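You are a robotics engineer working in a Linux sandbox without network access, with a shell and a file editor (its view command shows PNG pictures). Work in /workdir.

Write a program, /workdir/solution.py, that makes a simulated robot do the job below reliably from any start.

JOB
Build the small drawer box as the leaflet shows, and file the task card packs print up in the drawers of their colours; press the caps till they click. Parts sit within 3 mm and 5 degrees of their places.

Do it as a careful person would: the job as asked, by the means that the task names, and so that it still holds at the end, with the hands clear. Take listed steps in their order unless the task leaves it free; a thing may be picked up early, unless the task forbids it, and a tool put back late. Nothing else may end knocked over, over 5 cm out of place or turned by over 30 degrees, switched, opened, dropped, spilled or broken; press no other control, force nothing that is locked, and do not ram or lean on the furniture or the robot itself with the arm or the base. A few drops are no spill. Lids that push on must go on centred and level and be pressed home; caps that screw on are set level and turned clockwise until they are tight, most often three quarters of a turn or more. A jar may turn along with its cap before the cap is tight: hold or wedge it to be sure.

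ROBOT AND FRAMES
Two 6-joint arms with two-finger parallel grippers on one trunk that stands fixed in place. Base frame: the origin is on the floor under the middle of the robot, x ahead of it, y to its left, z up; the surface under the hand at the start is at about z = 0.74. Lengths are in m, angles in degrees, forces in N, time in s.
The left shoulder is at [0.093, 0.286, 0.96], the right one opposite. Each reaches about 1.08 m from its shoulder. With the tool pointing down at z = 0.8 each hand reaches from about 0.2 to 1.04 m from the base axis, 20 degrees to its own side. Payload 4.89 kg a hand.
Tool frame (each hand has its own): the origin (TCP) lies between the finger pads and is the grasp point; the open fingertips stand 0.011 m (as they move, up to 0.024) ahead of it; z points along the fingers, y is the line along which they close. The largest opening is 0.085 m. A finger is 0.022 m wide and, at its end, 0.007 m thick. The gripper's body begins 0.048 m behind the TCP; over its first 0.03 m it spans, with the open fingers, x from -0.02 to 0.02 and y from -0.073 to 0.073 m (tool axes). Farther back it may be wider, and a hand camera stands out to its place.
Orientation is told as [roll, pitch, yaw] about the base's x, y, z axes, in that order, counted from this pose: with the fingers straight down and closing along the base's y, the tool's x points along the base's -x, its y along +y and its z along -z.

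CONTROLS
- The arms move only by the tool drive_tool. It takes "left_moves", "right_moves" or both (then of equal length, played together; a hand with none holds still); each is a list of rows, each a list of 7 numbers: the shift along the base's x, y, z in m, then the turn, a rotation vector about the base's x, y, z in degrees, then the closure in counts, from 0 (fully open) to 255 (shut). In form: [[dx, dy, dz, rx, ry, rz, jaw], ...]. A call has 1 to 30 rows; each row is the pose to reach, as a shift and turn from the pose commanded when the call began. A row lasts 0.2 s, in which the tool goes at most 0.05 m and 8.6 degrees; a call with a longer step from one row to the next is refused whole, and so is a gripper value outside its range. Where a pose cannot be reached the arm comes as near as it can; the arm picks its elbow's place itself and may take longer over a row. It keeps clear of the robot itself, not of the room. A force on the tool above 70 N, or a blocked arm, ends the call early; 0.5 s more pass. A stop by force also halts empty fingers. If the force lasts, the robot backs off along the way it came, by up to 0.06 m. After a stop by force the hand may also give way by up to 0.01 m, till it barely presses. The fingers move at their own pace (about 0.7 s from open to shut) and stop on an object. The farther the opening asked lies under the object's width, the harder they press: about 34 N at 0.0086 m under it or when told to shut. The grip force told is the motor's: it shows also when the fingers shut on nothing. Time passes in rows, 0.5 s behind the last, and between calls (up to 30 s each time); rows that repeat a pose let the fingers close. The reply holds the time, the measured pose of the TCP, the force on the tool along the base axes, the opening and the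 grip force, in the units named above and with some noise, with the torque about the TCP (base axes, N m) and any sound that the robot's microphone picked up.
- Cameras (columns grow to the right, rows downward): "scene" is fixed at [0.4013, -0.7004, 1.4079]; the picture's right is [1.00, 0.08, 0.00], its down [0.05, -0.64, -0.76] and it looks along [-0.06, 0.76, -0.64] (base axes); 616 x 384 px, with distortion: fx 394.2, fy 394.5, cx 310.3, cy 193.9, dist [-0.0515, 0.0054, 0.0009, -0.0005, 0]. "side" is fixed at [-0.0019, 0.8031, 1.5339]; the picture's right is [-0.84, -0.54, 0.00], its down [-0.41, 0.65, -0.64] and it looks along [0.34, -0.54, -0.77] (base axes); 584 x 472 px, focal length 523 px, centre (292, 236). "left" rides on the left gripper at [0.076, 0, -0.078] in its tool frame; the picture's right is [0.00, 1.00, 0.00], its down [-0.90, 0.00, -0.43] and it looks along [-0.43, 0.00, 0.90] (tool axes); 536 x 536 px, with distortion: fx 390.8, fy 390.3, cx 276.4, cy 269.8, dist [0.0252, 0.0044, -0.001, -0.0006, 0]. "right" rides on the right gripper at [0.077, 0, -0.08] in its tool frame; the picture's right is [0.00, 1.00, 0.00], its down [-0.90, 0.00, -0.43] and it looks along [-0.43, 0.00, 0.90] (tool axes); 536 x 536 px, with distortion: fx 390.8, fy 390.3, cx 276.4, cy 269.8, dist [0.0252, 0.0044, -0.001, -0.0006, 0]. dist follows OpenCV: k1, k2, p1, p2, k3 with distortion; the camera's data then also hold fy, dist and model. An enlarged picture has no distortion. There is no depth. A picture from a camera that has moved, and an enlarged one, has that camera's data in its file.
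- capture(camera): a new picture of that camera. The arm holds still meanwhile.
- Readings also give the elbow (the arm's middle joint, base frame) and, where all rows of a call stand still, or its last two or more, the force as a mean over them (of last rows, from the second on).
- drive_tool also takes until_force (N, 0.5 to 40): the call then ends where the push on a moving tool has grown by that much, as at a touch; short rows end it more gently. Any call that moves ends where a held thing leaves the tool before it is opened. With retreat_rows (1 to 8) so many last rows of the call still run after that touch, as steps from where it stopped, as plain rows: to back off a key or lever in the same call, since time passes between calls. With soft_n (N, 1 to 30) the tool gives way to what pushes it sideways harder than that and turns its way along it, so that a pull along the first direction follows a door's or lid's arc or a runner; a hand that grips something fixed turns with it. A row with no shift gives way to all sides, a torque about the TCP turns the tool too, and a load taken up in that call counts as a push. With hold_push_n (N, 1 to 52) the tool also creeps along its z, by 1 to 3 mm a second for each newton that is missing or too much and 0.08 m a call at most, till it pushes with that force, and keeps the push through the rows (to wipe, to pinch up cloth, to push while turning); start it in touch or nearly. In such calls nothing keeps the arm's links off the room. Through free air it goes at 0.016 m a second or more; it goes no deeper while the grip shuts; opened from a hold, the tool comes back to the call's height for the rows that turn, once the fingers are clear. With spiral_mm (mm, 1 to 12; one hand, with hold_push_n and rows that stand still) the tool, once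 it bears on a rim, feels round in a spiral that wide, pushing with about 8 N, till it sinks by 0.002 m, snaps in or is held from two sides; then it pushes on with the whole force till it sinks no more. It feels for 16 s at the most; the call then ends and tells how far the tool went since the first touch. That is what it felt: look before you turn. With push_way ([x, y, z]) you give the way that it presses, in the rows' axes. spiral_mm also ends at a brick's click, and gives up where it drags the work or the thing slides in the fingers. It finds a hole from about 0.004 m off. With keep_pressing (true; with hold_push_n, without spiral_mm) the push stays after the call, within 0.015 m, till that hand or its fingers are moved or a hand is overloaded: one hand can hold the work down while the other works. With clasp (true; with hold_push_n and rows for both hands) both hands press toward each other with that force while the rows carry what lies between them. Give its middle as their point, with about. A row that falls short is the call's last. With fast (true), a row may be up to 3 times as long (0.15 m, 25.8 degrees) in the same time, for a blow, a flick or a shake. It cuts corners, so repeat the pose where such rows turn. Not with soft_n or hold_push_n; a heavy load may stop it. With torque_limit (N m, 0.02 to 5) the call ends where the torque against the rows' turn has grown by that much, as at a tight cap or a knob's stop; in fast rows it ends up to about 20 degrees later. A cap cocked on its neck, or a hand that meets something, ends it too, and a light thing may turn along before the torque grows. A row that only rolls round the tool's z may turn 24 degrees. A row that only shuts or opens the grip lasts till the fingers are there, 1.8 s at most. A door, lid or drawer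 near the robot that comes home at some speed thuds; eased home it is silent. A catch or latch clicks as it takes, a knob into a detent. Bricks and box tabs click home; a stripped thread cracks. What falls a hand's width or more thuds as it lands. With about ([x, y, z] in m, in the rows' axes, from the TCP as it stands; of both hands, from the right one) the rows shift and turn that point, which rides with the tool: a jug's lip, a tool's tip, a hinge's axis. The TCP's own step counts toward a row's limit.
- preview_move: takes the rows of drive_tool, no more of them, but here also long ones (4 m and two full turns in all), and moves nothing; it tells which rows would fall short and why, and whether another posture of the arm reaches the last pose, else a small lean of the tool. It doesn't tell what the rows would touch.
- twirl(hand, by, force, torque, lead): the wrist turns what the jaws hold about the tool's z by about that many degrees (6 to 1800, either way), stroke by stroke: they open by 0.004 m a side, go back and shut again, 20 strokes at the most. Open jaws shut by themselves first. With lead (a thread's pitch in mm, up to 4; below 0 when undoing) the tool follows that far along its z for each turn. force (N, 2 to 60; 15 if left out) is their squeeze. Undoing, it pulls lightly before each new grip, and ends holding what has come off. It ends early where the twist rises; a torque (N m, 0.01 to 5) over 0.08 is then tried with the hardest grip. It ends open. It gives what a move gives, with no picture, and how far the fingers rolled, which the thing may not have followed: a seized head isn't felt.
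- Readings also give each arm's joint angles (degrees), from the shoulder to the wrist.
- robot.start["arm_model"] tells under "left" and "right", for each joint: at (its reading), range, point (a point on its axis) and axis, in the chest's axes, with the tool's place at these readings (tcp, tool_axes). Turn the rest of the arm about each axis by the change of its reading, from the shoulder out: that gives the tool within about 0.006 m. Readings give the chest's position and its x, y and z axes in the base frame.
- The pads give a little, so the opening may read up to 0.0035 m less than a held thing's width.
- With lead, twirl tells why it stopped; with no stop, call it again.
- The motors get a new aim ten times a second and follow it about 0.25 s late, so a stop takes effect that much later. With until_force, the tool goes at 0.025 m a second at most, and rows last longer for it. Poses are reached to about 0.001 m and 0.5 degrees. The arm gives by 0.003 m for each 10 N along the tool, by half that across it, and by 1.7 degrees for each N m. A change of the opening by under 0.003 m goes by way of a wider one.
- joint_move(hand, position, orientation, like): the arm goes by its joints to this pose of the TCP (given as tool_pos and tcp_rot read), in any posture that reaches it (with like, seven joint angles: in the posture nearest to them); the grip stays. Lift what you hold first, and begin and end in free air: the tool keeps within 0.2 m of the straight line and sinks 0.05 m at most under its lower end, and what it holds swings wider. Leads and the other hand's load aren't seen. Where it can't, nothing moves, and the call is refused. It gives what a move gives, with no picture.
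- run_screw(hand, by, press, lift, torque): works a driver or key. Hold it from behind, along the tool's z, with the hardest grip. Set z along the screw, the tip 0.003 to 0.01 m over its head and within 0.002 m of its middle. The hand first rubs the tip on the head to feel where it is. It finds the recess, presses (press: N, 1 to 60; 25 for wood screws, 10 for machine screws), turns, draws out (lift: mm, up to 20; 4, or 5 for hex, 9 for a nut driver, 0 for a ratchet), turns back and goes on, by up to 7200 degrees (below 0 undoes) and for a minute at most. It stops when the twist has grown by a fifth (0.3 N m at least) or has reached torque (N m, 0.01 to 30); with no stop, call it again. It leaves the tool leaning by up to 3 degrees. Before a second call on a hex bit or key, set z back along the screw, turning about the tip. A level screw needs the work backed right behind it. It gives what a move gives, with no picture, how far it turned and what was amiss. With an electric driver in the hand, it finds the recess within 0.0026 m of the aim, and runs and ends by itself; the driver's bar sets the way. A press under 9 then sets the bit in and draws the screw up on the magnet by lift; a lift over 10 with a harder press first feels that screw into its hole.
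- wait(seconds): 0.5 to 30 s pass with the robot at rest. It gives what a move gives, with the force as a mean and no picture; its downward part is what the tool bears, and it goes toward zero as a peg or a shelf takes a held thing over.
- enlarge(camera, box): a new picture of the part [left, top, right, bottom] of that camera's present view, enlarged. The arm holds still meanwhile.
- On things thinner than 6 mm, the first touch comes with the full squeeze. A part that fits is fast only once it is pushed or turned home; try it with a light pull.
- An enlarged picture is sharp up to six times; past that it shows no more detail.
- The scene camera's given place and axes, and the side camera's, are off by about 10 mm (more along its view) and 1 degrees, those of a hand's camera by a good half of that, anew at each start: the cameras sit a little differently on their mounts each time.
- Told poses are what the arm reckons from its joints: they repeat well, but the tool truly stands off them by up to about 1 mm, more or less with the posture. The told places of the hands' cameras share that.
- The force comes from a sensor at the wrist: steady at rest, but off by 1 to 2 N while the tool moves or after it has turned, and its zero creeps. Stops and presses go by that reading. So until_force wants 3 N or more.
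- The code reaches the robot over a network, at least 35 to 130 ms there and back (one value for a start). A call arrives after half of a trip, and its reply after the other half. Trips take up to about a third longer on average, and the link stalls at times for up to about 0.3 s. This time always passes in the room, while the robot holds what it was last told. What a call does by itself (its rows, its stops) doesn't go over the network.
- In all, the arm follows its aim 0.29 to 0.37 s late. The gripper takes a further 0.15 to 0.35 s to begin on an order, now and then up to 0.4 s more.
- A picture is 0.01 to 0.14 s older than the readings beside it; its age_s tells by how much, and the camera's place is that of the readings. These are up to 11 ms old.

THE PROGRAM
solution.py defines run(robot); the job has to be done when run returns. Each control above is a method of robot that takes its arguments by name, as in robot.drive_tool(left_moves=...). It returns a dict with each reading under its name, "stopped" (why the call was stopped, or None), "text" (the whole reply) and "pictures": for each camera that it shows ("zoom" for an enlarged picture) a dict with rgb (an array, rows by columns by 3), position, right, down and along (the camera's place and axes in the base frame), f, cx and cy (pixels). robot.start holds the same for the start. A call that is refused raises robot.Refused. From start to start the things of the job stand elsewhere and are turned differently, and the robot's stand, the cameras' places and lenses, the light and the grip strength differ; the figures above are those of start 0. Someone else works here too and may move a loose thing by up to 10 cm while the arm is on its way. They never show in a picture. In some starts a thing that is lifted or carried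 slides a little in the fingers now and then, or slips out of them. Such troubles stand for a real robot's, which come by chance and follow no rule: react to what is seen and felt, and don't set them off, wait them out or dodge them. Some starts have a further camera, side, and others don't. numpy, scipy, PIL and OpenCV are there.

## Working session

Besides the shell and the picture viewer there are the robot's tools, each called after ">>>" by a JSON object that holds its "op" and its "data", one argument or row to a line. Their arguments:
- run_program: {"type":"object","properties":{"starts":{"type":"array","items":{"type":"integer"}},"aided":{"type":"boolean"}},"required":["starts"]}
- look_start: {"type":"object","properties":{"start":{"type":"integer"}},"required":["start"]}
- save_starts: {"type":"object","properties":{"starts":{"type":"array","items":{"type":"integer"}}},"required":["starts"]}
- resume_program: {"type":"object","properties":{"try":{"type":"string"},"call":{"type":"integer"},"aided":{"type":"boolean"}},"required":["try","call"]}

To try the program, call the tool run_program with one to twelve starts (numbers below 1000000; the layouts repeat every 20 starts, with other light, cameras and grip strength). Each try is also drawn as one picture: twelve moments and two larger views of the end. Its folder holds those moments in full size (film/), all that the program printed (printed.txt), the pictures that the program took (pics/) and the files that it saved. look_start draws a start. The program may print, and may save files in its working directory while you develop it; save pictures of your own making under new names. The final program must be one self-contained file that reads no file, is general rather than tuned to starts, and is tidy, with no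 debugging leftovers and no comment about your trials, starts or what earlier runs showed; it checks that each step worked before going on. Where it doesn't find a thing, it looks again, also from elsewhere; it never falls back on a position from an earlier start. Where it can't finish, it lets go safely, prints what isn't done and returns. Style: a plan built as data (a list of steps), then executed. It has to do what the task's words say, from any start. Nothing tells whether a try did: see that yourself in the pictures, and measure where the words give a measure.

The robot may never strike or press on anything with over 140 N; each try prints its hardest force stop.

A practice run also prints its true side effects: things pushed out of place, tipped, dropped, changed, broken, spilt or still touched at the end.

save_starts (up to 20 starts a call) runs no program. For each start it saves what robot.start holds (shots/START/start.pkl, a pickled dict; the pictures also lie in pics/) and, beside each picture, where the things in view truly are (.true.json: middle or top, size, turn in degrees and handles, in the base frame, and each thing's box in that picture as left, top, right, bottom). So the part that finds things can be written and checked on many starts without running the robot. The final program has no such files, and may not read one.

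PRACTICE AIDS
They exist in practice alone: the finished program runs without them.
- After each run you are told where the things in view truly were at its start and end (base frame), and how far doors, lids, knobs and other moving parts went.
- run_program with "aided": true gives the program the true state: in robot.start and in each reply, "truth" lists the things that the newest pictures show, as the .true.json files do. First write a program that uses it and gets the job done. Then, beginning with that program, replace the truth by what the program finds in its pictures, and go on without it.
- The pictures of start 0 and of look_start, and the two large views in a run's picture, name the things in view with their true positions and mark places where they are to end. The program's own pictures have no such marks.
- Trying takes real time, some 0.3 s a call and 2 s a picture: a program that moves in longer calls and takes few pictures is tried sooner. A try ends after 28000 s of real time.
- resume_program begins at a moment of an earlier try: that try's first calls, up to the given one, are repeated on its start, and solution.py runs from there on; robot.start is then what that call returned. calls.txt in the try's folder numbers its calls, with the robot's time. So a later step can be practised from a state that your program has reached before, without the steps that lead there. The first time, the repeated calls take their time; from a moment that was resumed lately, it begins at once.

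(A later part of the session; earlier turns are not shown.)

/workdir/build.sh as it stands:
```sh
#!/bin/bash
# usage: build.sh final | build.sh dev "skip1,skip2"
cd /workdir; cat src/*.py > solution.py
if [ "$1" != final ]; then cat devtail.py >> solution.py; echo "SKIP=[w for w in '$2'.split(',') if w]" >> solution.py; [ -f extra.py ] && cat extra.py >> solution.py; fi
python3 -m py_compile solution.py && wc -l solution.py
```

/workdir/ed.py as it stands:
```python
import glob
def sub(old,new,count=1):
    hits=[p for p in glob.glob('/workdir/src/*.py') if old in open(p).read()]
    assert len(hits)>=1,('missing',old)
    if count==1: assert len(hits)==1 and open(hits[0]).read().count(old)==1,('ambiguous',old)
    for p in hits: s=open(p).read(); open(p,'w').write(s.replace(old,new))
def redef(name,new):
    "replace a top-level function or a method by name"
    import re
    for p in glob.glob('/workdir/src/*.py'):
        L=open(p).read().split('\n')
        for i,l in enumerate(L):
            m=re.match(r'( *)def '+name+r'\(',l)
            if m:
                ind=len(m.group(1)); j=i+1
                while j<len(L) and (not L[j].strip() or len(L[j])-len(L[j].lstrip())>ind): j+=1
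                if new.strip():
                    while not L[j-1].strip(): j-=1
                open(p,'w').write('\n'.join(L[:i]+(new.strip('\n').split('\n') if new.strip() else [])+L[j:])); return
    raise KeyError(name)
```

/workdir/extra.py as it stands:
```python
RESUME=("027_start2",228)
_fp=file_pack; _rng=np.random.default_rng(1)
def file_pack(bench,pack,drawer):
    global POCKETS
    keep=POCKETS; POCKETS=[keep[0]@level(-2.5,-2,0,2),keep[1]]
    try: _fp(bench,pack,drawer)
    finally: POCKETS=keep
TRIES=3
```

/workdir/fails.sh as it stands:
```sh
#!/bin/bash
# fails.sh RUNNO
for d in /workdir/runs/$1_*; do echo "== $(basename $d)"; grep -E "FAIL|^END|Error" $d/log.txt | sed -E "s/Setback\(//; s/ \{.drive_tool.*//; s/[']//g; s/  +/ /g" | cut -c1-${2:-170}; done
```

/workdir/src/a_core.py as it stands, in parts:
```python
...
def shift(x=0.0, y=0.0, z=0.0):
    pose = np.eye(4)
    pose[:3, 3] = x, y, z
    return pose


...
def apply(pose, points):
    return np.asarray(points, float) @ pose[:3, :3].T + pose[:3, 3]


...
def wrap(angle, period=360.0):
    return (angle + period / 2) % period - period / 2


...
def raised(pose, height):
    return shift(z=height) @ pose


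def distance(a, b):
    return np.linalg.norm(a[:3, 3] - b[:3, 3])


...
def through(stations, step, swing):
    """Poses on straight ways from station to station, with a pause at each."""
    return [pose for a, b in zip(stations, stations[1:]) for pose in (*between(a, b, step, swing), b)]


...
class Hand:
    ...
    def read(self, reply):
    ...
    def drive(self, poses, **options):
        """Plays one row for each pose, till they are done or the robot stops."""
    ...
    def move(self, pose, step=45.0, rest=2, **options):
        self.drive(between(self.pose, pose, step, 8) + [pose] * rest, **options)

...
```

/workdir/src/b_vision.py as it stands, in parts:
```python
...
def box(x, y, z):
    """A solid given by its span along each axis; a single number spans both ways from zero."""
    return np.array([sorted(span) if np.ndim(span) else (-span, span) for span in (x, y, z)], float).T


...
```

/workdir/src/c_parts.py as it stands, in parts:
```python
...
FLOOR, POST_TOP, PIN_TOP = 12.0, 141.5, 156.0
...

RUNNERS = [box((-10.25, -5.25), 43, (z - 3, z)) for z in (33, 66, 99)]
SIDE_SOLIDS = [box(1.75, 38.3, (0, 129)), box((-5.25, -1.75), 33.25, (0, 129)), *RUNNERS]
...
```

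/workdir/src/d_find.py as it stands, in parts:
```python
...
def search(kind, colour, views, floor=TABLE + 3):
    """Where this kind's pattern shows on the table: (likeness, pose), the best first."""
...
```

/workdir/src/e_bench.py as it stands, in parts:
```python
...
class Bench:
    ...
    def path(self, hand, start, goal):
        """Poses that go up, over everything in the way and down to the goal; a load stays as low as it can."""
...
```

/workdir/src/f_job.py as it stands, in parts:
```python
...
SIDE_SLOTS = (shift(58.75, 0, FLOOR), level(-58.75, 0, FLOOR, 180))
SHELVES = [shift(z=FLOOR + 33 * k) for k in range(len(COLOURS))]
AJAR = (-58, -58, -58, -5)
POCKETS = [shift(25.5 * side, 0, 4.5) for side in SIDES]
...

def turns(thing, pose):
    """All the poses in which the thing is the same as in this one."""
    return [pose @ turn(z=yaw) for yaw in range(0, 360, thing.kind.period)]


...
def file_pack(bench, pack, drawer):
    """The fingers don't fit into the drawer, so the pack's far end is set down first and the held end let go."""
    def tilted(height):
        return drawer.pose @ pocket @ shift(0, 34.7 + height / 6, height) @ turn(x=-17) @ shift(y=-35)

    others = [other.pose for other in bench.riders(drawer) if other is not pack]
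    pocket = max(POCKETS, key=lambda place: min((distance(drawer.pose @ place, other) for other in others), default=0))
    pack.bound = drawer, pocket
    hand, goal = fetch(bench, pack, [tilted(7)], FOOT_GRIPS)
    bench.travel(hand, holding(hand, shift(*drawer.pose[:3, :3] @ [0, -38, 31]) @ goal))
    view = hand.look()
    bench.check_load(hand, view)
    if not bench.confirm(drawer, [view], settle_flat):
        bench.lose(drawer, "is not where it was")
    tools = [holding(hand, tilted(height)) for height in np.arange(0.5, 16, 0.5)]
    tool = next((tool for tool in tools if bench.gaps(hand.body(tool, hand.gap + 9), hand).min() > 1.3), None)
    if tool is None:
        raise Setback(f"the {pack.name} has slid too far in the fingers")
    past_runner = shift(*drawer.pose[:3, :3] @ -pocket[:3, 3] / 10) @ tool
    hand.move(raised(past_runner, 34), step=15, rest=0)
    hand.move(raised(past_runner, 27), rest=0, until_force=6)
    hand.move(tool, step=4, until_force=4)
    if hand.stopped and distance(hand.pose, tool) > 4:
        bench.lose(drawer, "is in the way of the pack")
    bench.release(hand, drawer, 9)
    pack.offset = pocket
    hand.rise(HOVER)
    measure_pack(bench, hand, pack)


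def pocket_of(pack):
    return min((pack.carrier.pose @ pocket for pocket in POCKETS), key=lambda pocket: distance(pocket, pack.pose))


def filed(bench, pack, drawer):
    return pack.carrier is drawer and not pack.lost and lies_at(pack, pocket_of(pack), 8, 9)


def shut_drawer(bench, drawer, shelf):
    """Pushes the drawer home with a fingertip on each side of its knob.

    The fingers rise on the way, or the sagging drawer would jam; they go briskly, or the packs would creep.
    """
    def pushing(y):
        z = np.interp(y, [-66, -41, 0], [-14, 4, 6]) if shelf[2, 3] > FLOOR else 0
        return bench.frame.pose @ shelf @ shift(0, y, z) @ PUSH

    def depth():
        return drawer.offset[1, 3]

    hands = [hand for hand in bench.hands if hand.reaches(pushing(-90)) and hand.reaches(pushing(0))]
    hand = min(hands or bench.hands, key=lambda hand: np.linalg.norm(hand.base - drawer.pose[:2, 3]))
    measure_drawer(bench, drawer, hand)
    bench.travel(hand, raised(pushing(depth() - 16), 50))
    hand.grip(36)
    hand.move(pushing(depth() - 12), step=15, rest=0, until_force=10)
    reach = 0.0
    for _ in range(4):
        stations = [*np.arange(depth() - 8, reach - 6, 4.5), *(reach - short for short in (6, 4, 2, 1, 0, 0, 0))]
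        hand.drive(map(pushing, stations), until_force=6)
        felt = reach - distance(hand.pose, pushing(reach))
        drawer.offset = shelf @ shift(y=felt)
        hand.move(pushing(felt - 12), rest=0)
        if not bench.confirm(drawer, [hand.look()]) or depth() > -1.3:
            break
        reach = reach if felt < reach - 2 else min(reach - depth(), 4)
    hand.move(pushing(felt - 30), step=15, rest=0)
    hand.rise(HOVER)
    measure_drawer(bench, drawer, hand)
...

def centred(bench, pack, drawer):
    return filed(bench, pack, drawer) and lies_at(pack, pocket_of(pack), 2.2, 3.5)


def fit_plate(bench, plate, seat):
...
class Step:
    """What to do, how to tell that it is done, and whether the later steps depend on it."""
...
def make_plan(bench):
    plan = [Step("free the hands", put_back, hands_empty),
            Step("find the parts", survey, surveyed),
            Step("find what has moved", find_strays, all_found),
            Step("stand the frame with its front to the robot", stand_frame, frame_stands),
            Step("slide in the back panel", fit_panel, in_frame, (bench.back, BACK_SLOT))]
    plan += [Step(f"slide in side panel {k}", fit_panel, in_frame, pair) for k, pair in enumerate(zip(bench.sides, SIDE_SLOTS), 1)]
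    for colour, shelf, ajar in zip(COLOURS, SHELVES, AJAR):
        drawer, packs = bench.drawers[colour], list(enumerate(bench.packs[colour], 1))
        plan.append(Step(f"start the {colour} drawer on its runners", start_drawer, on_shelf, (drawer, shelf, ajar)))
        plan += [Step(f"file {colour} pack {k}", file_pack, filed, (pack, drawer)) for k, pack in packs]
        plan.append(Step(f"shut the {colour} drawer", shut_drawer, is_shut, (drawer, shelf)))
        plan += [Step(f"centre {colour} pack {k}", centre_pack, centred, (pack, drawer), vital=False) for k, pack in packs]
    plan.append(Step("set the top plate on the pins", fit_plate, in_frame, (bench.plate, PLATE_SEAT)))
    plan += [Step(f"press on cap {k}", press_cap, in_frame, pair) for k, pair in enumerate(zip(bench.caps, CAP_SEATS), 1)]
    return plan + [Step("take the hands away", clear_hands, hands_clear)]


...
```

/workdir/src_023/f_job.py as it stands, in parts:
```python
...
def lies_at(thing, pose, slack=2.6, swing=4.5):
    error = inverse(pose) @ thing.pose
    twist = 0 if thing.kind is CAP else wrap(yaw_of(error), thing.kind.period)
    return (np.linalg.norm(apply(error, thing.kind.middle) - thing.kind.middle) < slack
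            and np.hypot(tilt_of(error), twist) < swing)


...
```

```bash
cd /workdir && cat > /tmp/e.py <<'EOF'
import sys; sys.path.insert(0,'/workdir')
from ed import *
sub("-pocket[:3, 3] / 10) @ tool","-pocket[:3, 3] / 15) @ tool")
sub("    hand.move(tool, step=4, until_force=4)\n","    hand.drive([*through([hand.pose, raised(tool, 18), tool], 4, 3), tool], until_force=4)\n")
sub("    pack.bound = drawer, pocket\n","    pack.bound, drawer.offset = (drawer, pocket), on_runners(drawer.offset)\n")
sub('''def turns(''','''def on_runners(offset):
    """A drawer's pose in the frame, set to the height at which it lies on the front ends of the nearest runners."""
    return raised(offset, -wrap(apply(offset, [0, -43 - offset[1, 3], 0])[2] - FLOOR, PITCH))


def turns(''')
sub("SHELVES = [shift(z=FLOOR + 33 * k)","SHELVES = [shift(z=FLOOR + PITCH * k)")
sub("RUNNERS = [box((-10.25, -5.25), 43, (z - 3, z)) for z in (33, 66, 99)]","PITCH = 33\nRUNNERS = [box((-10.25, -5.25), 43, (PITCH * k - 3, PITCH * k)) for k in (1, 2, 3)]")
EOF
python3 /tmp/e.py; sed -i 's/level(-2.5,-2,0,2)/level(-1.5,-2.5,0,1)/' extra.py;  ./build.sh dev "plate,cap"
```

```text
2021 solution.py
```

>>> {"op": "resume_program", "data": {
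  "try": "027_start2",
  "call": 228,
  "aided": true
}}

```text
start 2: the program ran to its end; ended at 1303 s after 539 calls; force stops 0; side effects: none; picture: runs/034_start2/film.png
truly, at the start (base frame, m): drawer box frame middle [0.472, 0.088, 0.818], turned -77.0 degrees; side panel middle [0.485, -0.074, 0.81], turned -90.0 degrees; side panel middle [0.485, -0.154, 0.81], turned -90.0 degrees; back panel middle [0.485, -0.112, 0.81], turned -90.0 degrees; green card drawer middle [0.416, 0.28, 0.76], turned -90.0 degrees; green task card pack middle [0.266, 0.073, 0.749], turned 122.0 degrees; green task card pack middle [0.524, -0.25, 0.755], turned 38.0 degrees; yellow card drawer middle [0.455, 0.476, 0.76], turned 94.0 degrees; yellow task card pack middle [0.302, -0.012, 0.749], turned 77.0 degrees; yellow task card pack middle [0.232, -0.434, 0.749], turned 150.0 degrees; pink card drawer middle [0.663, 0.432, 0.754], turned 174.0 degrees; pink task card pack middle [0.211, -0.274, 0.753], turned 11.0 degrees; pink task card pack middle [0.271, -0.075, 0.755], turned -87.0 degrees; blue card drawer middle [0.271, 0.237, 0.76], turned -19.0 degrees; blue task card pack middle [0.266, -0.193, 0.755], turned 83.0 degrees; blue task card pack middle [0.423, -0.239, 0.755], turned -79.0 degrees
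truly, at the end (base frame, m): drawer box frame middle [0.489, 0.099, 0.818], turned -90.0 degrees; side panel middle [0.489, 0.045, 0.816], turned 90.0 degrees; side panel middle [0.489, 0.154, 0.816], turned -90.0 degrees; back panel middle [0.537, 0.099, 0.816], turned 0.0 degrees; green card drawer middle [0.48, 0.099, 0.766], turned -90.0 degrees; green task card pack middle [0.489, 0.124, 0.765], turned -91.0 degrees; green task card pack middle [0.485, 0.076, 0.765], turned -90.0 degrees; yellow card drawer middle [0.481, 0.099, 0.799], turned -91.0 degrees; yellow task card pack middle [0.485, 0.076, 0.798], turned -90.0 degrees; yellow task card pack middle [0.487, 0.125, 0.798], turned -90.0 degrees; pink card drawer middle [0.481, 0.099, 0.832], turned -90.0 degrees; pink task card pack middle [0.489, 0.125, 0.831], turned -89.0 degrees; pink task card pack middle [0.489, 0.074, 0.831], turned -90.0 degrees; blue card drawer middle [0.481, 0.1, 0.865], turned -90.0 degrees; blue task card pack middle [0.489, 0.125, 0.864], turned -91.0 degrees; blue task card pack middle [0.488, 0.075, 0.864], turned -90.0 degrees
While trying to centre green pack 1: the green pack is out of reach.
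While trying to centre green pack 1: the green pack is out of reach.
While trying to centre green pack 1: the green pack is out of reach.
While trying to centre yellow pack 1: the yellow pack is out of reach.
While trying to centre yellow pack 1: the yellow pack is out of reach.
While trying to centre yellow pack 1: the yellow pack is out of reach.
While trying to centre yellow pack 2: the yellow pack is out of reach.
While trying to centre yellow pack 2: the yellow pack is out of reach.
While trying to centre yellow pack 2: the yellow pack is out of reach.
While trying to centre pink pack 1: the left hand fell short.
Not done: centre green pack 1; centre yellow pack 1; centre yellow pack 2.
```

```bash
cd /workdir && grep -E "FAIL|SEAT|shut_drawer.*until_force': 6|measure_drawer|settle_flat pack" runs/034_start2/log.txt | sed -E 's/  +/ /g' | cut -c1-100
```

```text
 fit12 settle_flat pack v[3] s=0.99 n=150 d=[-1.8 -0.4 -0.1 -0. 0. -0.6] at [427.2 75.8 756. ]
 SEAT file green pack 1 [22.2 -2.9 4.4 -0. -0. 0.4]
 fit24 settle_flat pack v[7] s=0.97 n=155 d=[-0.4 1.5 -0.1 -0. 0. -0.8] at [431.5 124.1 755.8]
 SEAT file green pack 2 [-25.9 1.5 4.4 -0. 0. -0.8]
 fit26 measure_drawer drawer v[8, 9] s=0.93 n=748 d=[-0.1 0.1 0.3 -0.4 -0.1 -0.1] at [429.8 97.9 751
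 fit27 settle_flat pack v[8, 9] s=1.00 n=382 d=[-0.1 -0. -0. 0. -0. -0. ] at [427.1 75.7 756. ]
 fit28 settle_flat pack v[8, 9] s=0.98 n=409 d=[-0.1 0.1 0. 0. 0. 0.1] at [431.1 123.9 756. ]
 #64 shut_drawer l [424.4 99. 781.7] F[-1.2 0.8 0.3] g35.6 {'until_force': 6} 
 fit31 measure_drawer drawer v[11, 12] s=0.96 n=589 d=[ 0.1 -0.3 1.5 0. -1.1 -0. ] at [489.6 98.6 75
 fit32 settle_flat pack v[11, 12] s=0.95 n=316 d=[-0.1 -0.4 -0. -0. -0. -0.1] at [486.2 76.5 756.8]
 fit33 settle_flat pack v[11, 12] s=0.93 n=291 d=[ 0.2 -0.5 0. -0. 0. -0. ] at [490.7 124.4 756.9]
 SEAT shut the green drawer [ 0.8 -0.3 12.5 0.6 -0. -0.2]
 FAIL centre green pack 1 : Setback('the green pack is out of reach') ['centre_pack:1803']
 FAIL centre green pack 1 : Setback('the green pack is out of reach') ['centre_pack:1803']
 FAIL centre green pack 1 : Setback('the green pack is out of reach') ['centre_pack:1803']
 fit46 measure_drawer drawer v[19, 20] s=0.98 n=842 d=[ 0.2 -0.6 -1.3 2.2 0.2 -0.2] at [431. 99.7 78
 SEAT start the yellow drawer on its runners [ 0.2 -58.6 43.7 4.2 0.2 -0.2]
 fit58 settle_flat pack v[24] s=0.99 n=153 d=[-0.4 -0.7 -0.1 -0. 0. -0.1] at [427.2 75.4 787.3]
 SEAT file yellow pack 1 [23.6 -3.2 4.4 -0. 0. 0.9]
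 fit80 settle_flat pack v[32] s=0.98 n=163 d=[-0. -0.7 -0.1 -0. 0. -0.4] at [429.6 124.7 787.6]
 SEAT file yellow pack 2 [-25.5 -0.7 4.4 -0. 0. -0.4]
 fit82 measure_drawer drawer v[33, 34] s=0.96 n=799 d=[-0.6 0.3 0.4 -1. -0.1 -0.2] at [430.4 98.9 78
 fit83 settle_flat pack v[33, 34] s=1.00 n=363 d=[-0.1 -0. -0. 0. 0. -0.1] at [426.7 75.5 787.9]
 fit84 settle_flat pack v[33, 34] s=0.97 n=399 d=[-0.1 -0.1 -0. 0. 0. -0.1] at [429.4 124.6 788. ]
 #189 shut_drawer l [425.4 98.6 820.7] F[-0.7 0.2 0.1] g35.6 {'until_force': 6} 
 fit87 measure_drawer drawer v[36, 37] s=0.91 n=586 d=[-0. -0.7 -0. -1.2 0.5 -0.1] at [490.2 99.2 78
 fit88 settle_flat pack v[36, 37] s=0.95 n=371 d=[-0.2 -0.8 -0.1 -0. -0. -0.5] at [485.9 75.9 789.5]
 fit89 settle_flat pack v[36, 37] s=0.92 n=323 d=[ 0.3 -1.6 0. 0. 0. 1.1] at [488.2 124.6 789.5]
 SEAT shut the yellow drawer [-0. 0.1 45.1 0.2 -0.1 -0.5]
 FAIL centre yellow pack 1 : Setback('the yellow pack is out of reach') ['centre_pack:1803']
 FAIL centre yellow pack 1 : Setback('the yellow pack is out of reach') ['centre_pack:1803']
 FAIL centre yellow pack 1 : Setback('the yellow pack is out of reach') ['centre_pack:1803']
 FAIL centre yellow pack 2 : Setback('the yellow pack is out of reach') ['centre_pack:1803']
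 FAIL centre yellow pack 2 : Setback('the yellow pack is out of reach') ['centre_pack:1803']
 FAIL centre yellow pack 2 : Setback('the yellow pack is out of reach') ['centre_pack:1803']
 fit102 measure_drawer drawer v[44, 45] s=0.96 n=840 d=[-0.4 0.8 -1.6 2. -0.2 -0.1] at [431.9 99.4 8
 SEAT start the pink drawer on its runners [ -0.4 -57.1 76.4 4. -0.2 -0.1]
 fit114 settle_flat pack v[49] s=0.99 n=154 d=[-0.1 -0.5 -0.1 -0. 0. 0.9] at [428.3 75.9 820.9]
 SEAT file pink pack 1 [23.9 -3. 4.4 -0. 0. 1.9]
 fit136 settle_flat pack v[57] s=0.95 n=159 d=[ 0.1 -0.6 -0.1 -0. 0. 0.8] at [430.9 125. 820.8]
 SEAT file pink pack 2 [-25.4 -0.6 4.4 -0. 0. 0.8]
 fit138 measure_drawer drawer v[58, 59] s=0.95 n=812 d=[ 0.4 0. 0.2 -0.8 -0.1 -0.1] at [431.7 100.1 
 fit139 settle_flat pack v[58, 59] s=0.98 n=379 d=[-0. -0.1 -0. 0. -0. -0.2] at [428.3 76.2 820.9]
 fit140 settle_flat pack v[58, 59] s=0.98 n=413 d=[ 0. -0. -0. 0. 0. 0.1] at [430.9 125.5 820.9]
 #348 shut_drawer l [425.3 100. 853.5] F[-1.3 0.5 -0.3] g35.6 {'until_force': 6} 
 fit143 measure_drawer drawer v[61, 62] s=0.90 n=581 d=[-0.7 -0.9 -0.5 -1.3 0.3 -0.1] at [490.1 99.6
 fit144 settle_flat pack v[61, 62] s=0.96 n=380 d=[-0.3 -0.5 -0.1 -0. -0. -0.5] at [486.4 75.9 821.8
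 fit145 settle_flat pack v[61, 62] s=0.93 n=328 d=[ 0.1 -2.2 -0. -0. 0. 1.3] at [487.3 124.8 821.9]
 SEAT shut the pink drawer [-0.2 0.3 77.5 0.5 -0. 0.1]
 fit147 settle_flat pack v[63] s=0.66 n=111 d=[ 0.2 0.8 0.2 -0. -0. -0.2] at [485. 75.8 819.5]
 FAIL centre pink pack 1 : Setback('the left hand fell short') ['centre_pack:1810', 'move:178', 'dri
 fit151 settle_flat pack v[67] s=0.86 n=145 d=[-0.2 0.2 -0.1 0. 0. -0. ] at [485.8 75.7 821.8]
 fit153 settle_flat pack v[68] s=0.91 n=146 d=[ 0.5 0.6 0.2 -0. -0. 0.4] at [488.9 73.8 820.4]
 SEAT centre pink pack 1 [26. 0.6 4.7 -0. -0. 0.4]
 fit155 measure_drawer drawer v[69, 70] s=0.89 n=565 d=[ 0.1 1.9 2.2 0.5 -0. 0.2] at [490.2 100. 818
 fit156 settle_flat pack v[69, 70] s=0.95 n=352 d=[-0.2 -0.9 -0.1 -0. -0. -0.1] at [489.9 74.3 822.5
 fit157 settle_flat pack v[69, 70] s=0.91 n=365 d=[ 0. 0.1 -0.1 -0. 0. -0.4] at [487.4 125.2 822.4]
 #399 shut_drawer l [425.6 99.3 853.6] F[-0.6 0.1 0.3] g36.3 {'until_force': 6} 
 fit160 measure_drawer drawer v[72, 73] s=0.88 n=578 d=[-0.6 -0.3 1.2 -1.5 1. 0.1] at [490.2 99.3 81
 fit161 settle_flat pack v[72, 73] s=0.91 n=378 d=[-0.2 -0. -0.1 0. 0. 0.1] at [489.8 73.8 823.2]
 fit162 settle_flat pack v[72, 73] s=0.93 n=327 d=[-0.1 -0.1 0. -0. 0. 0.4] at [487.5 124.6 822.9]
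 SEAT shut the pink drawer [ 0.1 0.4 78.7 0.2 -0.1 0. ]
 fit164 settle_flat pack v[74] s=0.96 n=162 d=[ 0.1 0.2 -0.1 0. 0. -0. ] at [487.2 124.5 821.5]
 fit166 settle_flat pack v[75] s=0.98 n=155 d=[ 0.2 -0.8 -0.1 0. 0. 1.3] at [489.4 124.6 821.7]
 SEAT centre pink pack 2 [-25.3 -0.8 4.4 0. 0. 1.3]
 fit179 measure_drawer drawer v[82, 83] s=0.97 n=907 d=[-0.1 -0.1 -0.3 -2.1 0.2 0.1] at [484.3 100.1
 SEAT start the blue drawer on its runners [ -0.1 -5.1 110.7 -0.1 0.2 0.1]
 fit191 settle_flat pack v[87] s=0.99 n=156 d=[-0. 0.5 -0.1 -0. 0. 0.1] at [481.5 75.9 855.1]
 SEAT file blue pack 1 [24. -2. 4.4 -0. 0. 1.1]
 fit203 settle_flat pack v[91] s=0.99 n=166 d=[-0.3 0.6 -0.1 -0. -0. -0.7] at [484.3 125.6 855.2]
 SEAT file blue pack 2 [-25.8 0.6 4.4 -0. -0. -0.7]
 fit205 measure_drawer drawer v[92, 93] s=0.90 n=815 d=[-0.6 0.5 -0.1 -1.2 0.1 -0.2] at [483.3 99.8 
 fit206 settle_flat pack v[92, 93] s=0.91 n=336 d=[ 0. -0. -0.1 0. -0. -0.1] at [481.3 75.8 855. ]
 fit207 settle_flat pack v[92, 93] s=0.91 n=389 d=[ 0.1 -0. -0. 0. -0. 0. ] at [484.1 125.5 855. ]
 #513 shut_drawer l [425. 99.2 886.9] F[-1.1 0.8 -0.4] g35.6 {'until_force': 6} 
 fit210 measure_drawer drawer v[95, 96] s=0.93 n=791 d=[ 0.1 -0.9 0.7 -1.1 -0.2 0. ] at [489.2 99.8 
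 fit211 settle_flat pack v[95, 96] s=0.99 n=367 d=[-0.2 0. 0. 0. 0. -0. ] at [487. 76. 856.3]
 fit212 settle_flat pack v[95, 96] s=0.94 n=399 d=[ 0. -0.5 0.1 0. 0. -0.1] at [489.4 125.5 856.3]
 SEAT shut the blue drawer [ -0.4 0.1 111.8 -0.2 -0.1 -0. ]
 fit214 settle_flat pack v[97] s=1.00 n=150 d=[ 0. 0.1 -0.1 -0. 0. 0. ] at [487.2 76. 855.6]
 fit216 settle_flat pack v[98] s=0.98 n=147 d=[-0.8 -0.6 -0.2 -0. 0. 0.5] at [488.7 75.1 855.6]
 SEAT centre blue pack 1 [24.7 -0.6 4.3 -0. 0. 0.5]
```

```bash
cd /workdir && cat > /tmp/e.py <<'EOF'
import sys; sys.path.insert(0,'/workdir')
from ed import *
sub('''        stations = [*np.arange(depth() - 8, reach - 6, 4.5), *(reach - short for short in (6, 4, 2, 1, 0, 0, 0))]
        hand.drive(map(pushing, stations), until_force=6)
''','''        hand.drive(map(pushing, np.arange(depth() - 8, -41, 4)), until_force=6)
        if not hand.stopped:
            hand.drive(map(pushing, np.arange(-7, max(depth(), -40), -10)[::-1]))
            hand.move(pushing(reach), step=3, until_force=6)
''')
sub('''        plan.append(Step(f"shut the {colour} drawer", shut_drawer, is_shut, (drawer, shelf)))
        plan += [Step(f"centre {colour} pack {k}", centre_pack, centred, (pack, drawer), vital=False) for k, pack in packs]
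''','''        plan += [Step(f"centre {colour} pack {k}", centre_pack, centred, (pack, drawer), vital=False) for k, pack in packs]
        plan.append(Step(f"shut the {colour} drawer", shut_drawer, is_shut, (drawer, shelf)))
''')
redef('pocket_of','''
def pocket_of(pack):
    """Where the pack should lie in its drawer; it will creep forward a little as the drawer is shut."""
    places = [pack.carrier.pose @ pocket @ shift(y=-pack.carrier.offset[1, 3] / 100) for pocket in POCKETS]
    return min(places, key=lambda place: distance(place, pack.pose))
''')
redef('filed','''
def filed(bench, pack, drawer):
    return pack.carrier is drawer and not pack.lost and any(lies_at(pack, drawer.pose @ pocket, 8, 9) for pocket in POCKETS)
''')
redef('centred','''
def centred(bench, pack, drawer):
    return filed(bench, pack, drawer) and lies_at(pack, pocket_of(pack), *((1.8, 3) if drawer.offset[1, 3] < -2.5 else (3, 5)))
''')
import re
p='/workdir/src/f_job.py'; s=open(p).read()
blk=re.search(r'def centre_pack\(.*?(?=def fit_plate)',s,re.S).group(0); s=s.replace(blk,'')
b2=re.search(r'def pocket_of\(.*?(?=def filed)',s,re.S).group(0); s=s.replace(b2,'')
s=s.replace('def shut_drawer(',b2+blk+'def shut_drawer('); open(p,'w').write(s)
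EOF
python3 /tmp/e.py; : > extra.py; ./build.sh dev ""; rm -rf src_035; cp -r src src_035
```

```text
2017 solution.py
```

>>> {"op": "run_program", "data": {
  "starts": [4,6,7,9,10,11],
  "aided": true
}}

```text
start 4: the program ran to its end; ended at 519 s after 313 calls; force stops 0; side effects: none; picture: runs/035_start4/film.png
truly, at the start (base frame, m): drawer box frame middle [0.461, 0.18, 0.818], turned -90.0 degrees; side panel middle [0.485, 0.026, 0.81], turned -90.0 degrees; side panel middle [0.485, -0.054, 0.81], turned -90.0 degrees; back panel middle [0.485, -0.012, 0.81], turned -90.0 degrees; green card drawer middle [0.567, 0.484, 0.758], turned -71.0 degrees; green task card pack middle [0.252, -0.161, 0.755], turned 26.0 degrees; green task card pack middle [0.451, -0.221, 0.755], turned 167.0 degrees; yellow card drawer middle [0.32, 0.516, 0.76], turned -69.0 degrees; yellow task card pack middle [0.228, 0.013, 0.755], turned -126.0 degrees; yellow task card pack middle [0.371, -0.256, 0.754], turned 15.0 degrees; pink card drawer middle [0.278, 0.236, 0.757], turned -46.0 degrees; pink task card pack middle [0.259, -0.277, 0.752], turned -122.0 degrees; pink task card pack middle [0.37, 0.019, 0.755], turned -88.0 degrees; blue card drawer middle [0.291, 0.38, 0.76], turned -90.0 degrees; blue task card pack middle [0.419, -0.12, 0.755], turned 108.0 degrees; blue task card pack middle [0.272, 0.104, 0.749], turned 137.0 degrees
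truly, at the end (base frame, m): drawer box frame middle [0.439, 0.211, 0.818], turned -90.0 degrees; side panel middle [0.44, 0.265, 0.816], turned -90.0 degrees; side panel middle [0.44, 0.157, 0.816], turned 90.0 degrees; back panel middle [0.487, 0.211, 0.816], turned 0.0 degrees; green card drawer middle [0.372, 0.211, 0.766], turned -90.0 degrees; green task card pack middle [0.382, 0.236, 0.765], turned -89.0 degrees; green task card pack middle [0.382, 0.185, 0.765], turned -91.0 degrees; yellow card drawer middle [0.32, 0.516, 0.76], turned -69.0 degrees; yellow task card pack middle [0.228, 0.013, 0.755], turned -126.0 degrees; yellow task card pack middle [0.371, -0.256, 0.754], turned 15.0 degrees; pink card drawer middle [0.419, 0.373, 0.76], turned -1.0 degrees; pink task card pack middle [0.259, -0.277, 0.752], turned -122.0 degrees; pink task card pack middle [0.37, 0.019, 0.755], turned -88.0 degrees; blue card drawer middle [0.291, 0.38, 0.76], turned -90.0 degrees; blue task card pack middle [0.419, -0.12, 0.755], turned 108.0 degrees; blue task card pack middle [0.272, 0.104, 0.749], turned 137.0 degrees
While trying to shut the green drawer: the left hand finds no way.
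While trying to shut the green drawer: the left hand finds no way.
While trying to shut the green drawer: the left hand finds no way.
While trying to shut the green drawer: the left hand finds no way.
While trying to shut the green drawer: the left hand finds no way.
While trying to shut the green drawer: the left hand finds no way.
Not done: shut the green drawer; start the yellow drawer on its runners; file yellow pack 1; file yellow pack 2; centre yellow pack 1; centre yellow pack 2; shut the yellow drawer; start the pink drawer on its runners; file pink pack 1; file pink pack 2; centre pink pack 1; centre pink pack 2; shut the pink drawer; start the blue drawer on its runners; file blue pack 1; file blue pack 2; centre blue pack 1; centre blue pack 2; shut the blue drawer; set the top plate on the pins; press on cap 1; press on cap 2; press on cap 3; press on cap 4.

start 6: the program ran to its end; ended at 1262 s after 782 calls; force stops 0; side effects: none; picture: runs/035_start6/film.png
truly, at the start (base frame, m): drawer box frame middle [0.484, 0.114, 0.818], turned 106.0 degrees; side panel middle [0.535, -0.024, 0.81], turned -90.0 degrees; side panel middle [0.535, -0.104, 0.81], turned -90.0 degrees; back panel middle [0.535, -0.062, 0.81], turned -90.0 degrees; green card drawer middle [0.604, 0.462, 0.759], turned -77.0 degrees; green task card pack middle [0.291, -0.199, 0.755], turned -49.0 degrees; green task card pack middle [0.443, -0.135, 0.755], turned 90.0 degrees; yellow card drawer middle [0.339, 0.562, 0.76], turned -92.0 degrees; yellow task card pack middle [0.339, -0.103, 0.755], turned -172.0 degrees; yellow task card pack middle [0.426, -0.35, 0.749], turned -178.0 degrees; pink card drawer middle [0.466, 0.48, 0.76],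 turned -90.0 degrees; pink task card pack middle [0.311, -0.296, 0.755], turned 27.0 degrees; pink task card pack middle [0.311, 0.105, 0.749], turned -36.0 degrees; blue card drawer middle [0.321, 0.409, 0.76], turned -67.0 degrees; blue task card pack middle [0.276, -0.103, 0.755], turned 7.0 degrees; blue task card pack middle [0.431, -0.217, 0.755], turned 161.0 degrees
truly, at the end (base frame, m): drawer box frame middle [0.544, 0.143, 0.818], turned -90.0 degrees; side panel middle [0.544, 0.197, 0.816], turned -90.0 degrees; side panel middle [0.545, 0.088, 0.816], turned 90.0 degrees; back panel middle [0.592, 0.143, 0.816], turned 0.0 degrees; green card drawer middle [0.536, 0.142, 0.766], turned -90.0 degrees; green task card pack middle [0.545, 0.168, 0.765], turned -88.0 degrees; green task card pack middle [0.546, 0.118, 0.765], turned -90.0 degrees; yellow card drawer middle [0.535, 0.143, 0.799], turned -90.0 degrees; yellow task card pack middle [0.543, 0.169, 0.798], turned -89.0 degrees; yellow task card pack middle [0.543, 0.118, 0.798], turned -90.0 degrees; pink card drawer middle [0.535, 0.143, 0.832], turned -89.0 degrees; pink task card pack middle [0.542, 0.168, 0.831], turned -89.0 degrees; blue card drawer middle [0.536, 0.142, 0.865], turned -90.0 degrees; blue task card pack middle [0.544, 0.116, 0.864], turned -89.0 degrees; blue task card pack middle [0.544, 0.168, 0.864], turned -90.0 degrees; box top middle [0.544, 0.143, 0.896], turned 90.0 degrees
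While trying to start the yellow drawer on its runners: something slipped out of the left hand.
The box is built and the packs are filed.

start 7: the program ran to its end; ended at 1666 s after 964 calls; force stops 0; side effects: none; picture: runs/035_start7/film.png
truly, at the start (base frame, m): drawer box frame middle [0.418, 0.149, 0.818], turned -91.0 degrees; side panel middle [0.485, -0.024, 0.81], turned -90.0 degrees; side panel middle [0.485, -0.104, 0.81], turned -90.0 degrees; back panel middle [0.485, -0.062, 0.81], turned -90.0 degrees; green card drawer middle [0.261, 0.19, 0.754], turned -91.0 degrees; green task card pack middle [0.24, -0.173, 0.755], turned 31.0 degrees; green task card pack middle [0.456, -0.392, 0.749], turned -59.0 degrees; yellow card drawer middle [0.269, 0.538, 0.76], turned 20.0 degrees; yellow task card pack middle [0.311, -0.039, 0.755], turned 35.0 degrees; yellow task card pack middle [0.298, -0.333, 0.752], turned -179.0 degrees; pink card drawer middle [0.435, 0.53, 0.76], turned -92.0 degrees; pink task card pack middle [0.221, -0.275, 0.754], turned -66.0 degrees; pink task card pack middle [0.517, -0.151, 0.755], turned -99.0 degrees; blue card drawer middle [0.254, 0.337, 0.76], turned 130.0 degrees; blue task card pack middle [0.268, 0.073, 0.749], turned 162.0 degrees; blue task card pack middle [0.389, -0.231, 0.755], turned -77.0 degrees
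truly, at the end (base frame, m): drawer box frame middle [0.437, 0.148, 0.818], turned -90.0 degrees; side panel middle [0.437, 0.094, 0.816], turned 90.0 degrees; side panel middle [0.438, 0.203, 0.816], turned -90.0 degrees; back panel middle [0.484, 0.148, 0.816], turned 0.0 degrees; green card drawer middle [0.429, 0.148, 0.766], turned -90.0 degrees; green task card pack middle [0.438, 0.123, 0.765], turned -90.0 degrees; green task card pack middle [0.438, 0.174, 0.765], turned -89.0 degrees; yellow card drawer middle [0.429, 0.148, 0.799], turned -90.0 degrees; yellow task card pack middle [0.435, 0.122, 0.798], turned -90.0 degrees; yellow task card pack middle [0.437, 0.173, 0.798], turned -89.0 degrees; pink card drawer middle [0.43, 0.149, 0.832], turned -90.0 degrees; pink task card pack middle [0.437, 0.123, 0.831], turned -92.0 degrees; pink task card pack middle [0.436, 0.174, 0.831], turned -90.0 degrees; blue card drawer middle [0.429, 0.148, 0.865], turned -90.0 degrees; blue task card pack middle [0.438, 0.175, 0.864], turned -90.0 degrees; box top middle [0.438, 0.149, 0.896], turned -90.0 degrees
While trying to file green pack 1: the green pack has slid too far in the fingers.
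While trying to file green pack 2: the green drawer is not where it was.
While trying to file green pack 2: the green pack has slid too far in the fingers.
While trying to file blue pack 1: something slipped out of the right hand.
The box is built and the packs are filed.

start 9: the program ran to its end; ended at 1274 s after 782 calls; force stops 0; side effects: none; picture: runs/035_start9/film.png
truly, at the start (base frame, m): drawer box frame middle [0.575, 0.025, 0.818], turned 3.0 degrees; side panel middle [0.585, -0.124, 0.81], turned -90.0 degrees; side panel middle [0.585, -0.204, 0.81], turned -90.0 degrees; back panel middle [0.585, -0.162, 0.81], turned -90.0 degrees; green card drawer middle [0.573, 0.176, 0.76], turned 154.0 degrees; green task card pack middle [0.388, -0.058, 0.752], turned 11.0 degrees; green task card pack middle [0.47, -0.22, 0.755], turned -132.0 degrees; yellow card drawer middle [0.391, 0.38, 0.76], turned -90.0 degrees; yellow task card pack middle [0.322, -0.142, 0.755], turned -74.0 degrees; yellow task card pack middle [0.434, -0.426, 0.752], turned 115.0 degrees; pink card drawer middle [0.516, 0.38, 0.76], turned -90.0 degrees; pink task card pack middle [0.348, -0.314, 0.755], turned -116.0 degrees; pink task card pack middle [0.47, -0.131, 0.755], turned -88.0 degrees; blue card drawer middle [0.359, 0.176, 0.76], turned -172.0 degrees; blue task card pack middle [0.45, -0.333, 0.755], turned 85.0 degrees; blue task card pack middle [0.753, -0.232, 0.749], turned -150.0 degrees
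truly, at the end (base frame, m): drawer box frame middle [0.494, 0.027, 0.818], turned -91.0 degrees; side panel middle [0.493, -0.028, 0.816], turned 89.0 degrees; side panel middle [0.495, 0.081, 0.816], turned -91.0 degrees; back panel middle [0.541, 0.026, 0.816], turned -1.0 degrees; green card drawer middle [0.486, 0.026, 0.766], turned -91.0 degrees; green task card pack middle [0.494, 0.053, 0.765], turned -91.0 degrees; green task card pack middle [0.494, 0.001, 0.765], turned -90.0 degrees; yellow card drawer middle [0.485, 0.027, 0.799], turned -91.0 degrees; yellow task card pack middle [0.492, 0.001, 0.798], turned -91.0 degrees; yellow task card pack middle [0.493, 0.053, 0.798], turned -90.0 degrees; pink card drawer middle [0.486, 0.026, 0.832], turned -91.0 degrees; pink task card pack middle [0.492, 0.052, 0.831], turned -90.0 degrees; pink task card pack middle [0.491, 0.001, 0.831], turned -91.0 degrees; blue card drawer middle [0.486, 0.027, 0.865], turned -91.0 degrees; blue task card pack middle [0.495, 0.001, 0.864], turned -91.0 degrees; blue task card pack middle [0.494, 0.053, 0.864], turned -90.0 degrees
While trying to file pink pack 1: the pink pack is not where it was seen.
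The box is built and the packs are filed.

start 10: the program ran to its end; ended at 1214 s after 729 calls; force stops 0; side effects: none; picture: runs/035_start10/film.png
truly, at the start (base frame, m): drawer box frame middle [0.52, 0.072, 0.818], turned -81.0 degrees; side panel middle [0.585, -0.074, 0.81], turned -90.0 degrees; side panel middle [0.585, -0.154, 0.81], turned -90.0 degrees; back panel middle [0.585, -0.112, 0.81], turned -90.0 degrees; green card drawer middle [0.516, 0.28, 0.76], turned -90.0 degrees; green task card pack middle [0.356, -0.172, 0.755], turned -118.0 degrees; green task card pack middle [0.326, -0.057, 0.755], turned 111.0 degrees; yellow card drawer middle [0.342, 0.482, 0.76], turned -114.0 degrees; yellow task card pack middle [0.516, -0.23, 0.755], turned 167.0 degrees; yellow task card pack middle [0.47, -0.309, 0.755], turned -88.0 degrees; pink card drawer middle [0.535, 0.491, 0.76], turned -175.0 degrees; pink task card pack middle [0.382, -0.25, 0.755], turned 74.0 degrees; pink task card pack middle [0.47, -0.081, 0.755], turned -88.0 degrees; blue card drawer middle [0.367, 0.267, 0.76], turned -15.0 degrees; blue task card pack middle [0.355, 0.046, 0.749], turned -26.0 degrees; blue task card pack middle [0.435, -0.405, 0.749], turned -57.0 degrees
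truly, at the end (base frame, m): drawer box frame middle [0.579, 0.091, 0.818], turned -91.0 degrees; side panel middle [0.579, 0.037, 0.816], turned 90.0 degrees; side panel middle [0.58, 0.145, 0.816], turned -91.0 degrees; back panel middle [0.627, 0.091, 0.816], turned -1.0 degrees; green card drawer middle [0.571, 0.091, 0.766], turned -91.0 degrees; green task card pack middle [0.579, 0.065, 0.765], turned -90.0 degrees; green task card pack middle [0.58, 0.117, 0.765], turned -90.0 degrees; yellow card drawer middle [0.571, 0.091, 0.799], turned -90.0 degrees; yellow task card pack middle [0.578, 0.065, 0.798], turned -91.0 degrees; yellow task card pack middle [0.577, 0.116, 0.798], turned -89.0 degrees; pink card drawer middle [0.571, 0.091, 0.832], turned -91.0 degrees; pink task card pack middle [0.577, 0.067, 0.831], turned -91.0 degrees; pink task card pack middle [0.578, 0.117, 0.831], turned -90.0 degrees; blue card drawer middle [0.571, 0.091, 0.865], turned -90.0 degrees; blue task card pack middle [0.579, 0.065, 0.864], turned -90.0 degrees; blue task card pack middle [0.58, 0.116, 0.864], turned -89.0 degrees
The box is built and the packs are filed.

start 11: the program ran to its end; ended at 895 s after 548 calls; force stops 0; side effects: none; picture: runs/035_start11/film.png
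truly, at the start (base frame, m): drawer box frame middle [0.474, 0.054, 0.818], turned -90.0 degrees; side panel middle [0.485, -0.124, 0.81], turned -90.0 degrees; side panel middle [0.485, -0.204, 0.81], turned -90.0 degrees; back panel middle [0.485, -0.162, 0.81], turned -90.0 degrees; green card drawer middle [0.267, 0.051, 0.754], turned -139.0 degrees; green task card pack middle [0.275, -0.325, 0.755], turned -39.0 degrees; green task card pack middle [0.37, -0.207, 0.755], turned -88.0 degrees; yellow card drawer middle [0.291, 0.38, 0.76], turned -90.0 degrees; yellow task card pack middle [0.222, -0.094, 0.755], turned -157.0 degrees; yellow task card pack middle [0.434, -0.374, 0.755], turned 172.0 degrees; pink card drawer middle [0.416, 0.38, 0.76], turned -90.0 degrees; pink task card pack middle [0.287, -0.472, 0.749], turned 129.0 degrees; pink task card pack middle [0.374, -0.108, 0.755], turned 140.0 degrees; blue card drawer middle [0.341, 0.223, 0.76], turned -144.0 degrees; blue task card pack middle [0.237, -0.222, 0.755], turned 83.0 degrees; blue task card pack middle [0.379, -0.289, 0.755], turned 90.0 degrees
truly, at the end (base frame, m): drawer box frame middle [0.454, 0.024, 0.818], turned -90.0 degrees; side panel middle [0.48, -0.065, 0.803], turned -90.0 degrees; side panel middle [0.455, -0.03, 0.816], turned 90.0 degrees; back panel middle [0.502, 0.025, 0.816], turned 0.0 degrees; green card drawer middle [0.68, 0.39, 0.754], turned -94.0 degrees; green task card pack middle [0.275, -0.325, 0.755], turned -38.0 degrees; green task card pack middle [0.37, -0.207, 0.755], turned -88.0 degrees; yellow card drawer middle [0.291, 0.38, 0.76], turned -90.0 degrees; yellow task card pack middle [0.222, -0.094, 0.755], turned -157.0 degrees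; yellow task card pack middle [0.434, -0.374, 0.755], turned 172.0 degrees; pink card drawer middle [0.416, 0.38, 0.76], turned -90.0 degrees; pink task card pack middle [0.287, -0.472, 0.749], turned 129.0 degrees; pink task card pack middle [0.374, -0.108, 0.755], turned 140.0 degrees; blue card drawer middle [0.341, 0.223, 0.76], turned -144.0 degrees; blue task card pack middle [0.237, -0.222, 0.755], turned 83.0 degrees; blue task card pack middle [0.379, -0.289, 0.755], turned 90.0 degrees
While trying to slide in side panel 2: something slipped out of the right hand.
While trying to find what has moved: the side panel is not to be seen.
While trying to find what has moved: the side panel is not to be seen.
While trying to find what has moved: the side panel is not to be seen.
While trying to find what has moved: the side panel is not to be seen.
While trying to find what has moved: the side panel is not to be seen.
While trying to find what has moved: the side panel is not to be seen.
Not done: find what has moved; slide in side panel 2; start the green drawer on its runners; file green pack 1; file green pack 2; centre green pack 1; centre green pack 2; shut the green drawer; start the yellow drawer on its runners; file yellow pack 1; file yellow pack 2; centre yellow pack 1; centre yellow pack 2; shut the yellow drawer; start the pink drawer on its runners; file pink pack 1; file pink pack 2; centre pink pack 1; centre pink pack 2; shut the pink drawer; start the blue drawer on its runners; file blue pack 1; file blue pack 2; centre blue pack 1; centre blue pack 2; shut the blue drawer; set the top plate on the pins; press on cap 1; press on cap 2; press on cap 3; press on cap 4.
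```

```bash
cd /workdir; ./fails.sh 035
```

```text
== 035_start10
END t=1593 cpu=115 pics=151 {preview_move: (145, 85), drive_tool: (433, 1153), capture: (67, 87), enlarge: (84, 88)}
== 035_start11
 FAIL slide in side panel 2 : something slipped out of the right hand) [fit_panel:1652, travel:1145, route:1135, drive:171]
 FAIL find what has moved : the side panel is not to be seen) [find_strays:1627, find_again:1251]
 FAIL find what has moved : the side panel is not to be seen) [find_strays:1627, find_again:1251]
 FAIL find what has moved : the side panel is not to be seen) [find_strays:1627, find_again:1251]
 FAIL find what has moved : the side panel is not to be seen) [find_strays:1627, find_again:1251]
 FAIL find what has moved : the side panel is not to be seen) [find_strays:1627, find_again:1251]
 FAIL find what has moved : the side panel is not to be seen) [find_strays:1627, find_again:1251]
END t=1144 cpu=115 pics=148 {preview_move: (171, 107), drive_tool: (229, 668), capture: (115, 144), enlarge: (33, 40)}
== 035_start4
 FAIL shut the green drawer : the left hand finds no way) [shut_drawer:1803, travel:1146]
 FAIL shut the green drawer : the left hand finds no way) [shut_drawer:1803, travel:1146]
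 FAIL shut the green drawer : the left hand finds no way) [shut_drawer:1803, travel:1146]
 FAIL shut the green drawer : the left hand finds no way) [shut_drawer:1803, travel:1146]
 FAIL shut the green drawer : the left hand finds no way) [shut_drawer:1803, travel:1146]
 FAIL shut the green drawer : the left hand finds no way) [shut_drawer:1803, travel:1146]
END t=755 cpu=79 pics=69 {preview_move: (80, 58), drive_tool: (164, 451), capture: (30, 46), enlarge: (39, 43)}
== 035_start6
 FAIL start the yellow drawer on its runners : something slipped out of the left hand) [start_drawer:1693, travel:1145, route:1135, drive:171]
END t=1689 cpu=134 pics=161 {preview_move: (156, 104), drive_tool: (465, 1193), capture: (71, 95), enlarge: (90, 101)}
== 035_start7
 FAIL file green pack 1 : the green pack has slid too far in the fingers) [file_pack:1741]
 FAIL file green pack 2 : the green drawer is not where it was) [file_pack:1737, lose:1336]
 FAIL file green pack 2 : the green pack has slid too far in the fingers) [file_pack:1741]
 FAIL file blue pack 1 : something slipped out of the right hand) [file_pack:1733, travel:1145, route:1135, drive:171]
END t=2132 cpu=150 pics=198 {preview_move: (196, 137), drive_tool: (570, 1536), capture: (95, 122), enlarge: (103, 114)}
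== 035_start9
 FAIL file pink pack 1 : the pink pack is not where it was seen) [file_pack:1732, fetch:1493, take:1323, lose:1336]
END t=1724 cpu=122 pics=161 {preview_move: (155, 91), drive_tool: (466, 1232), capture: (74, 97), enlarge: (87, 101)}
```

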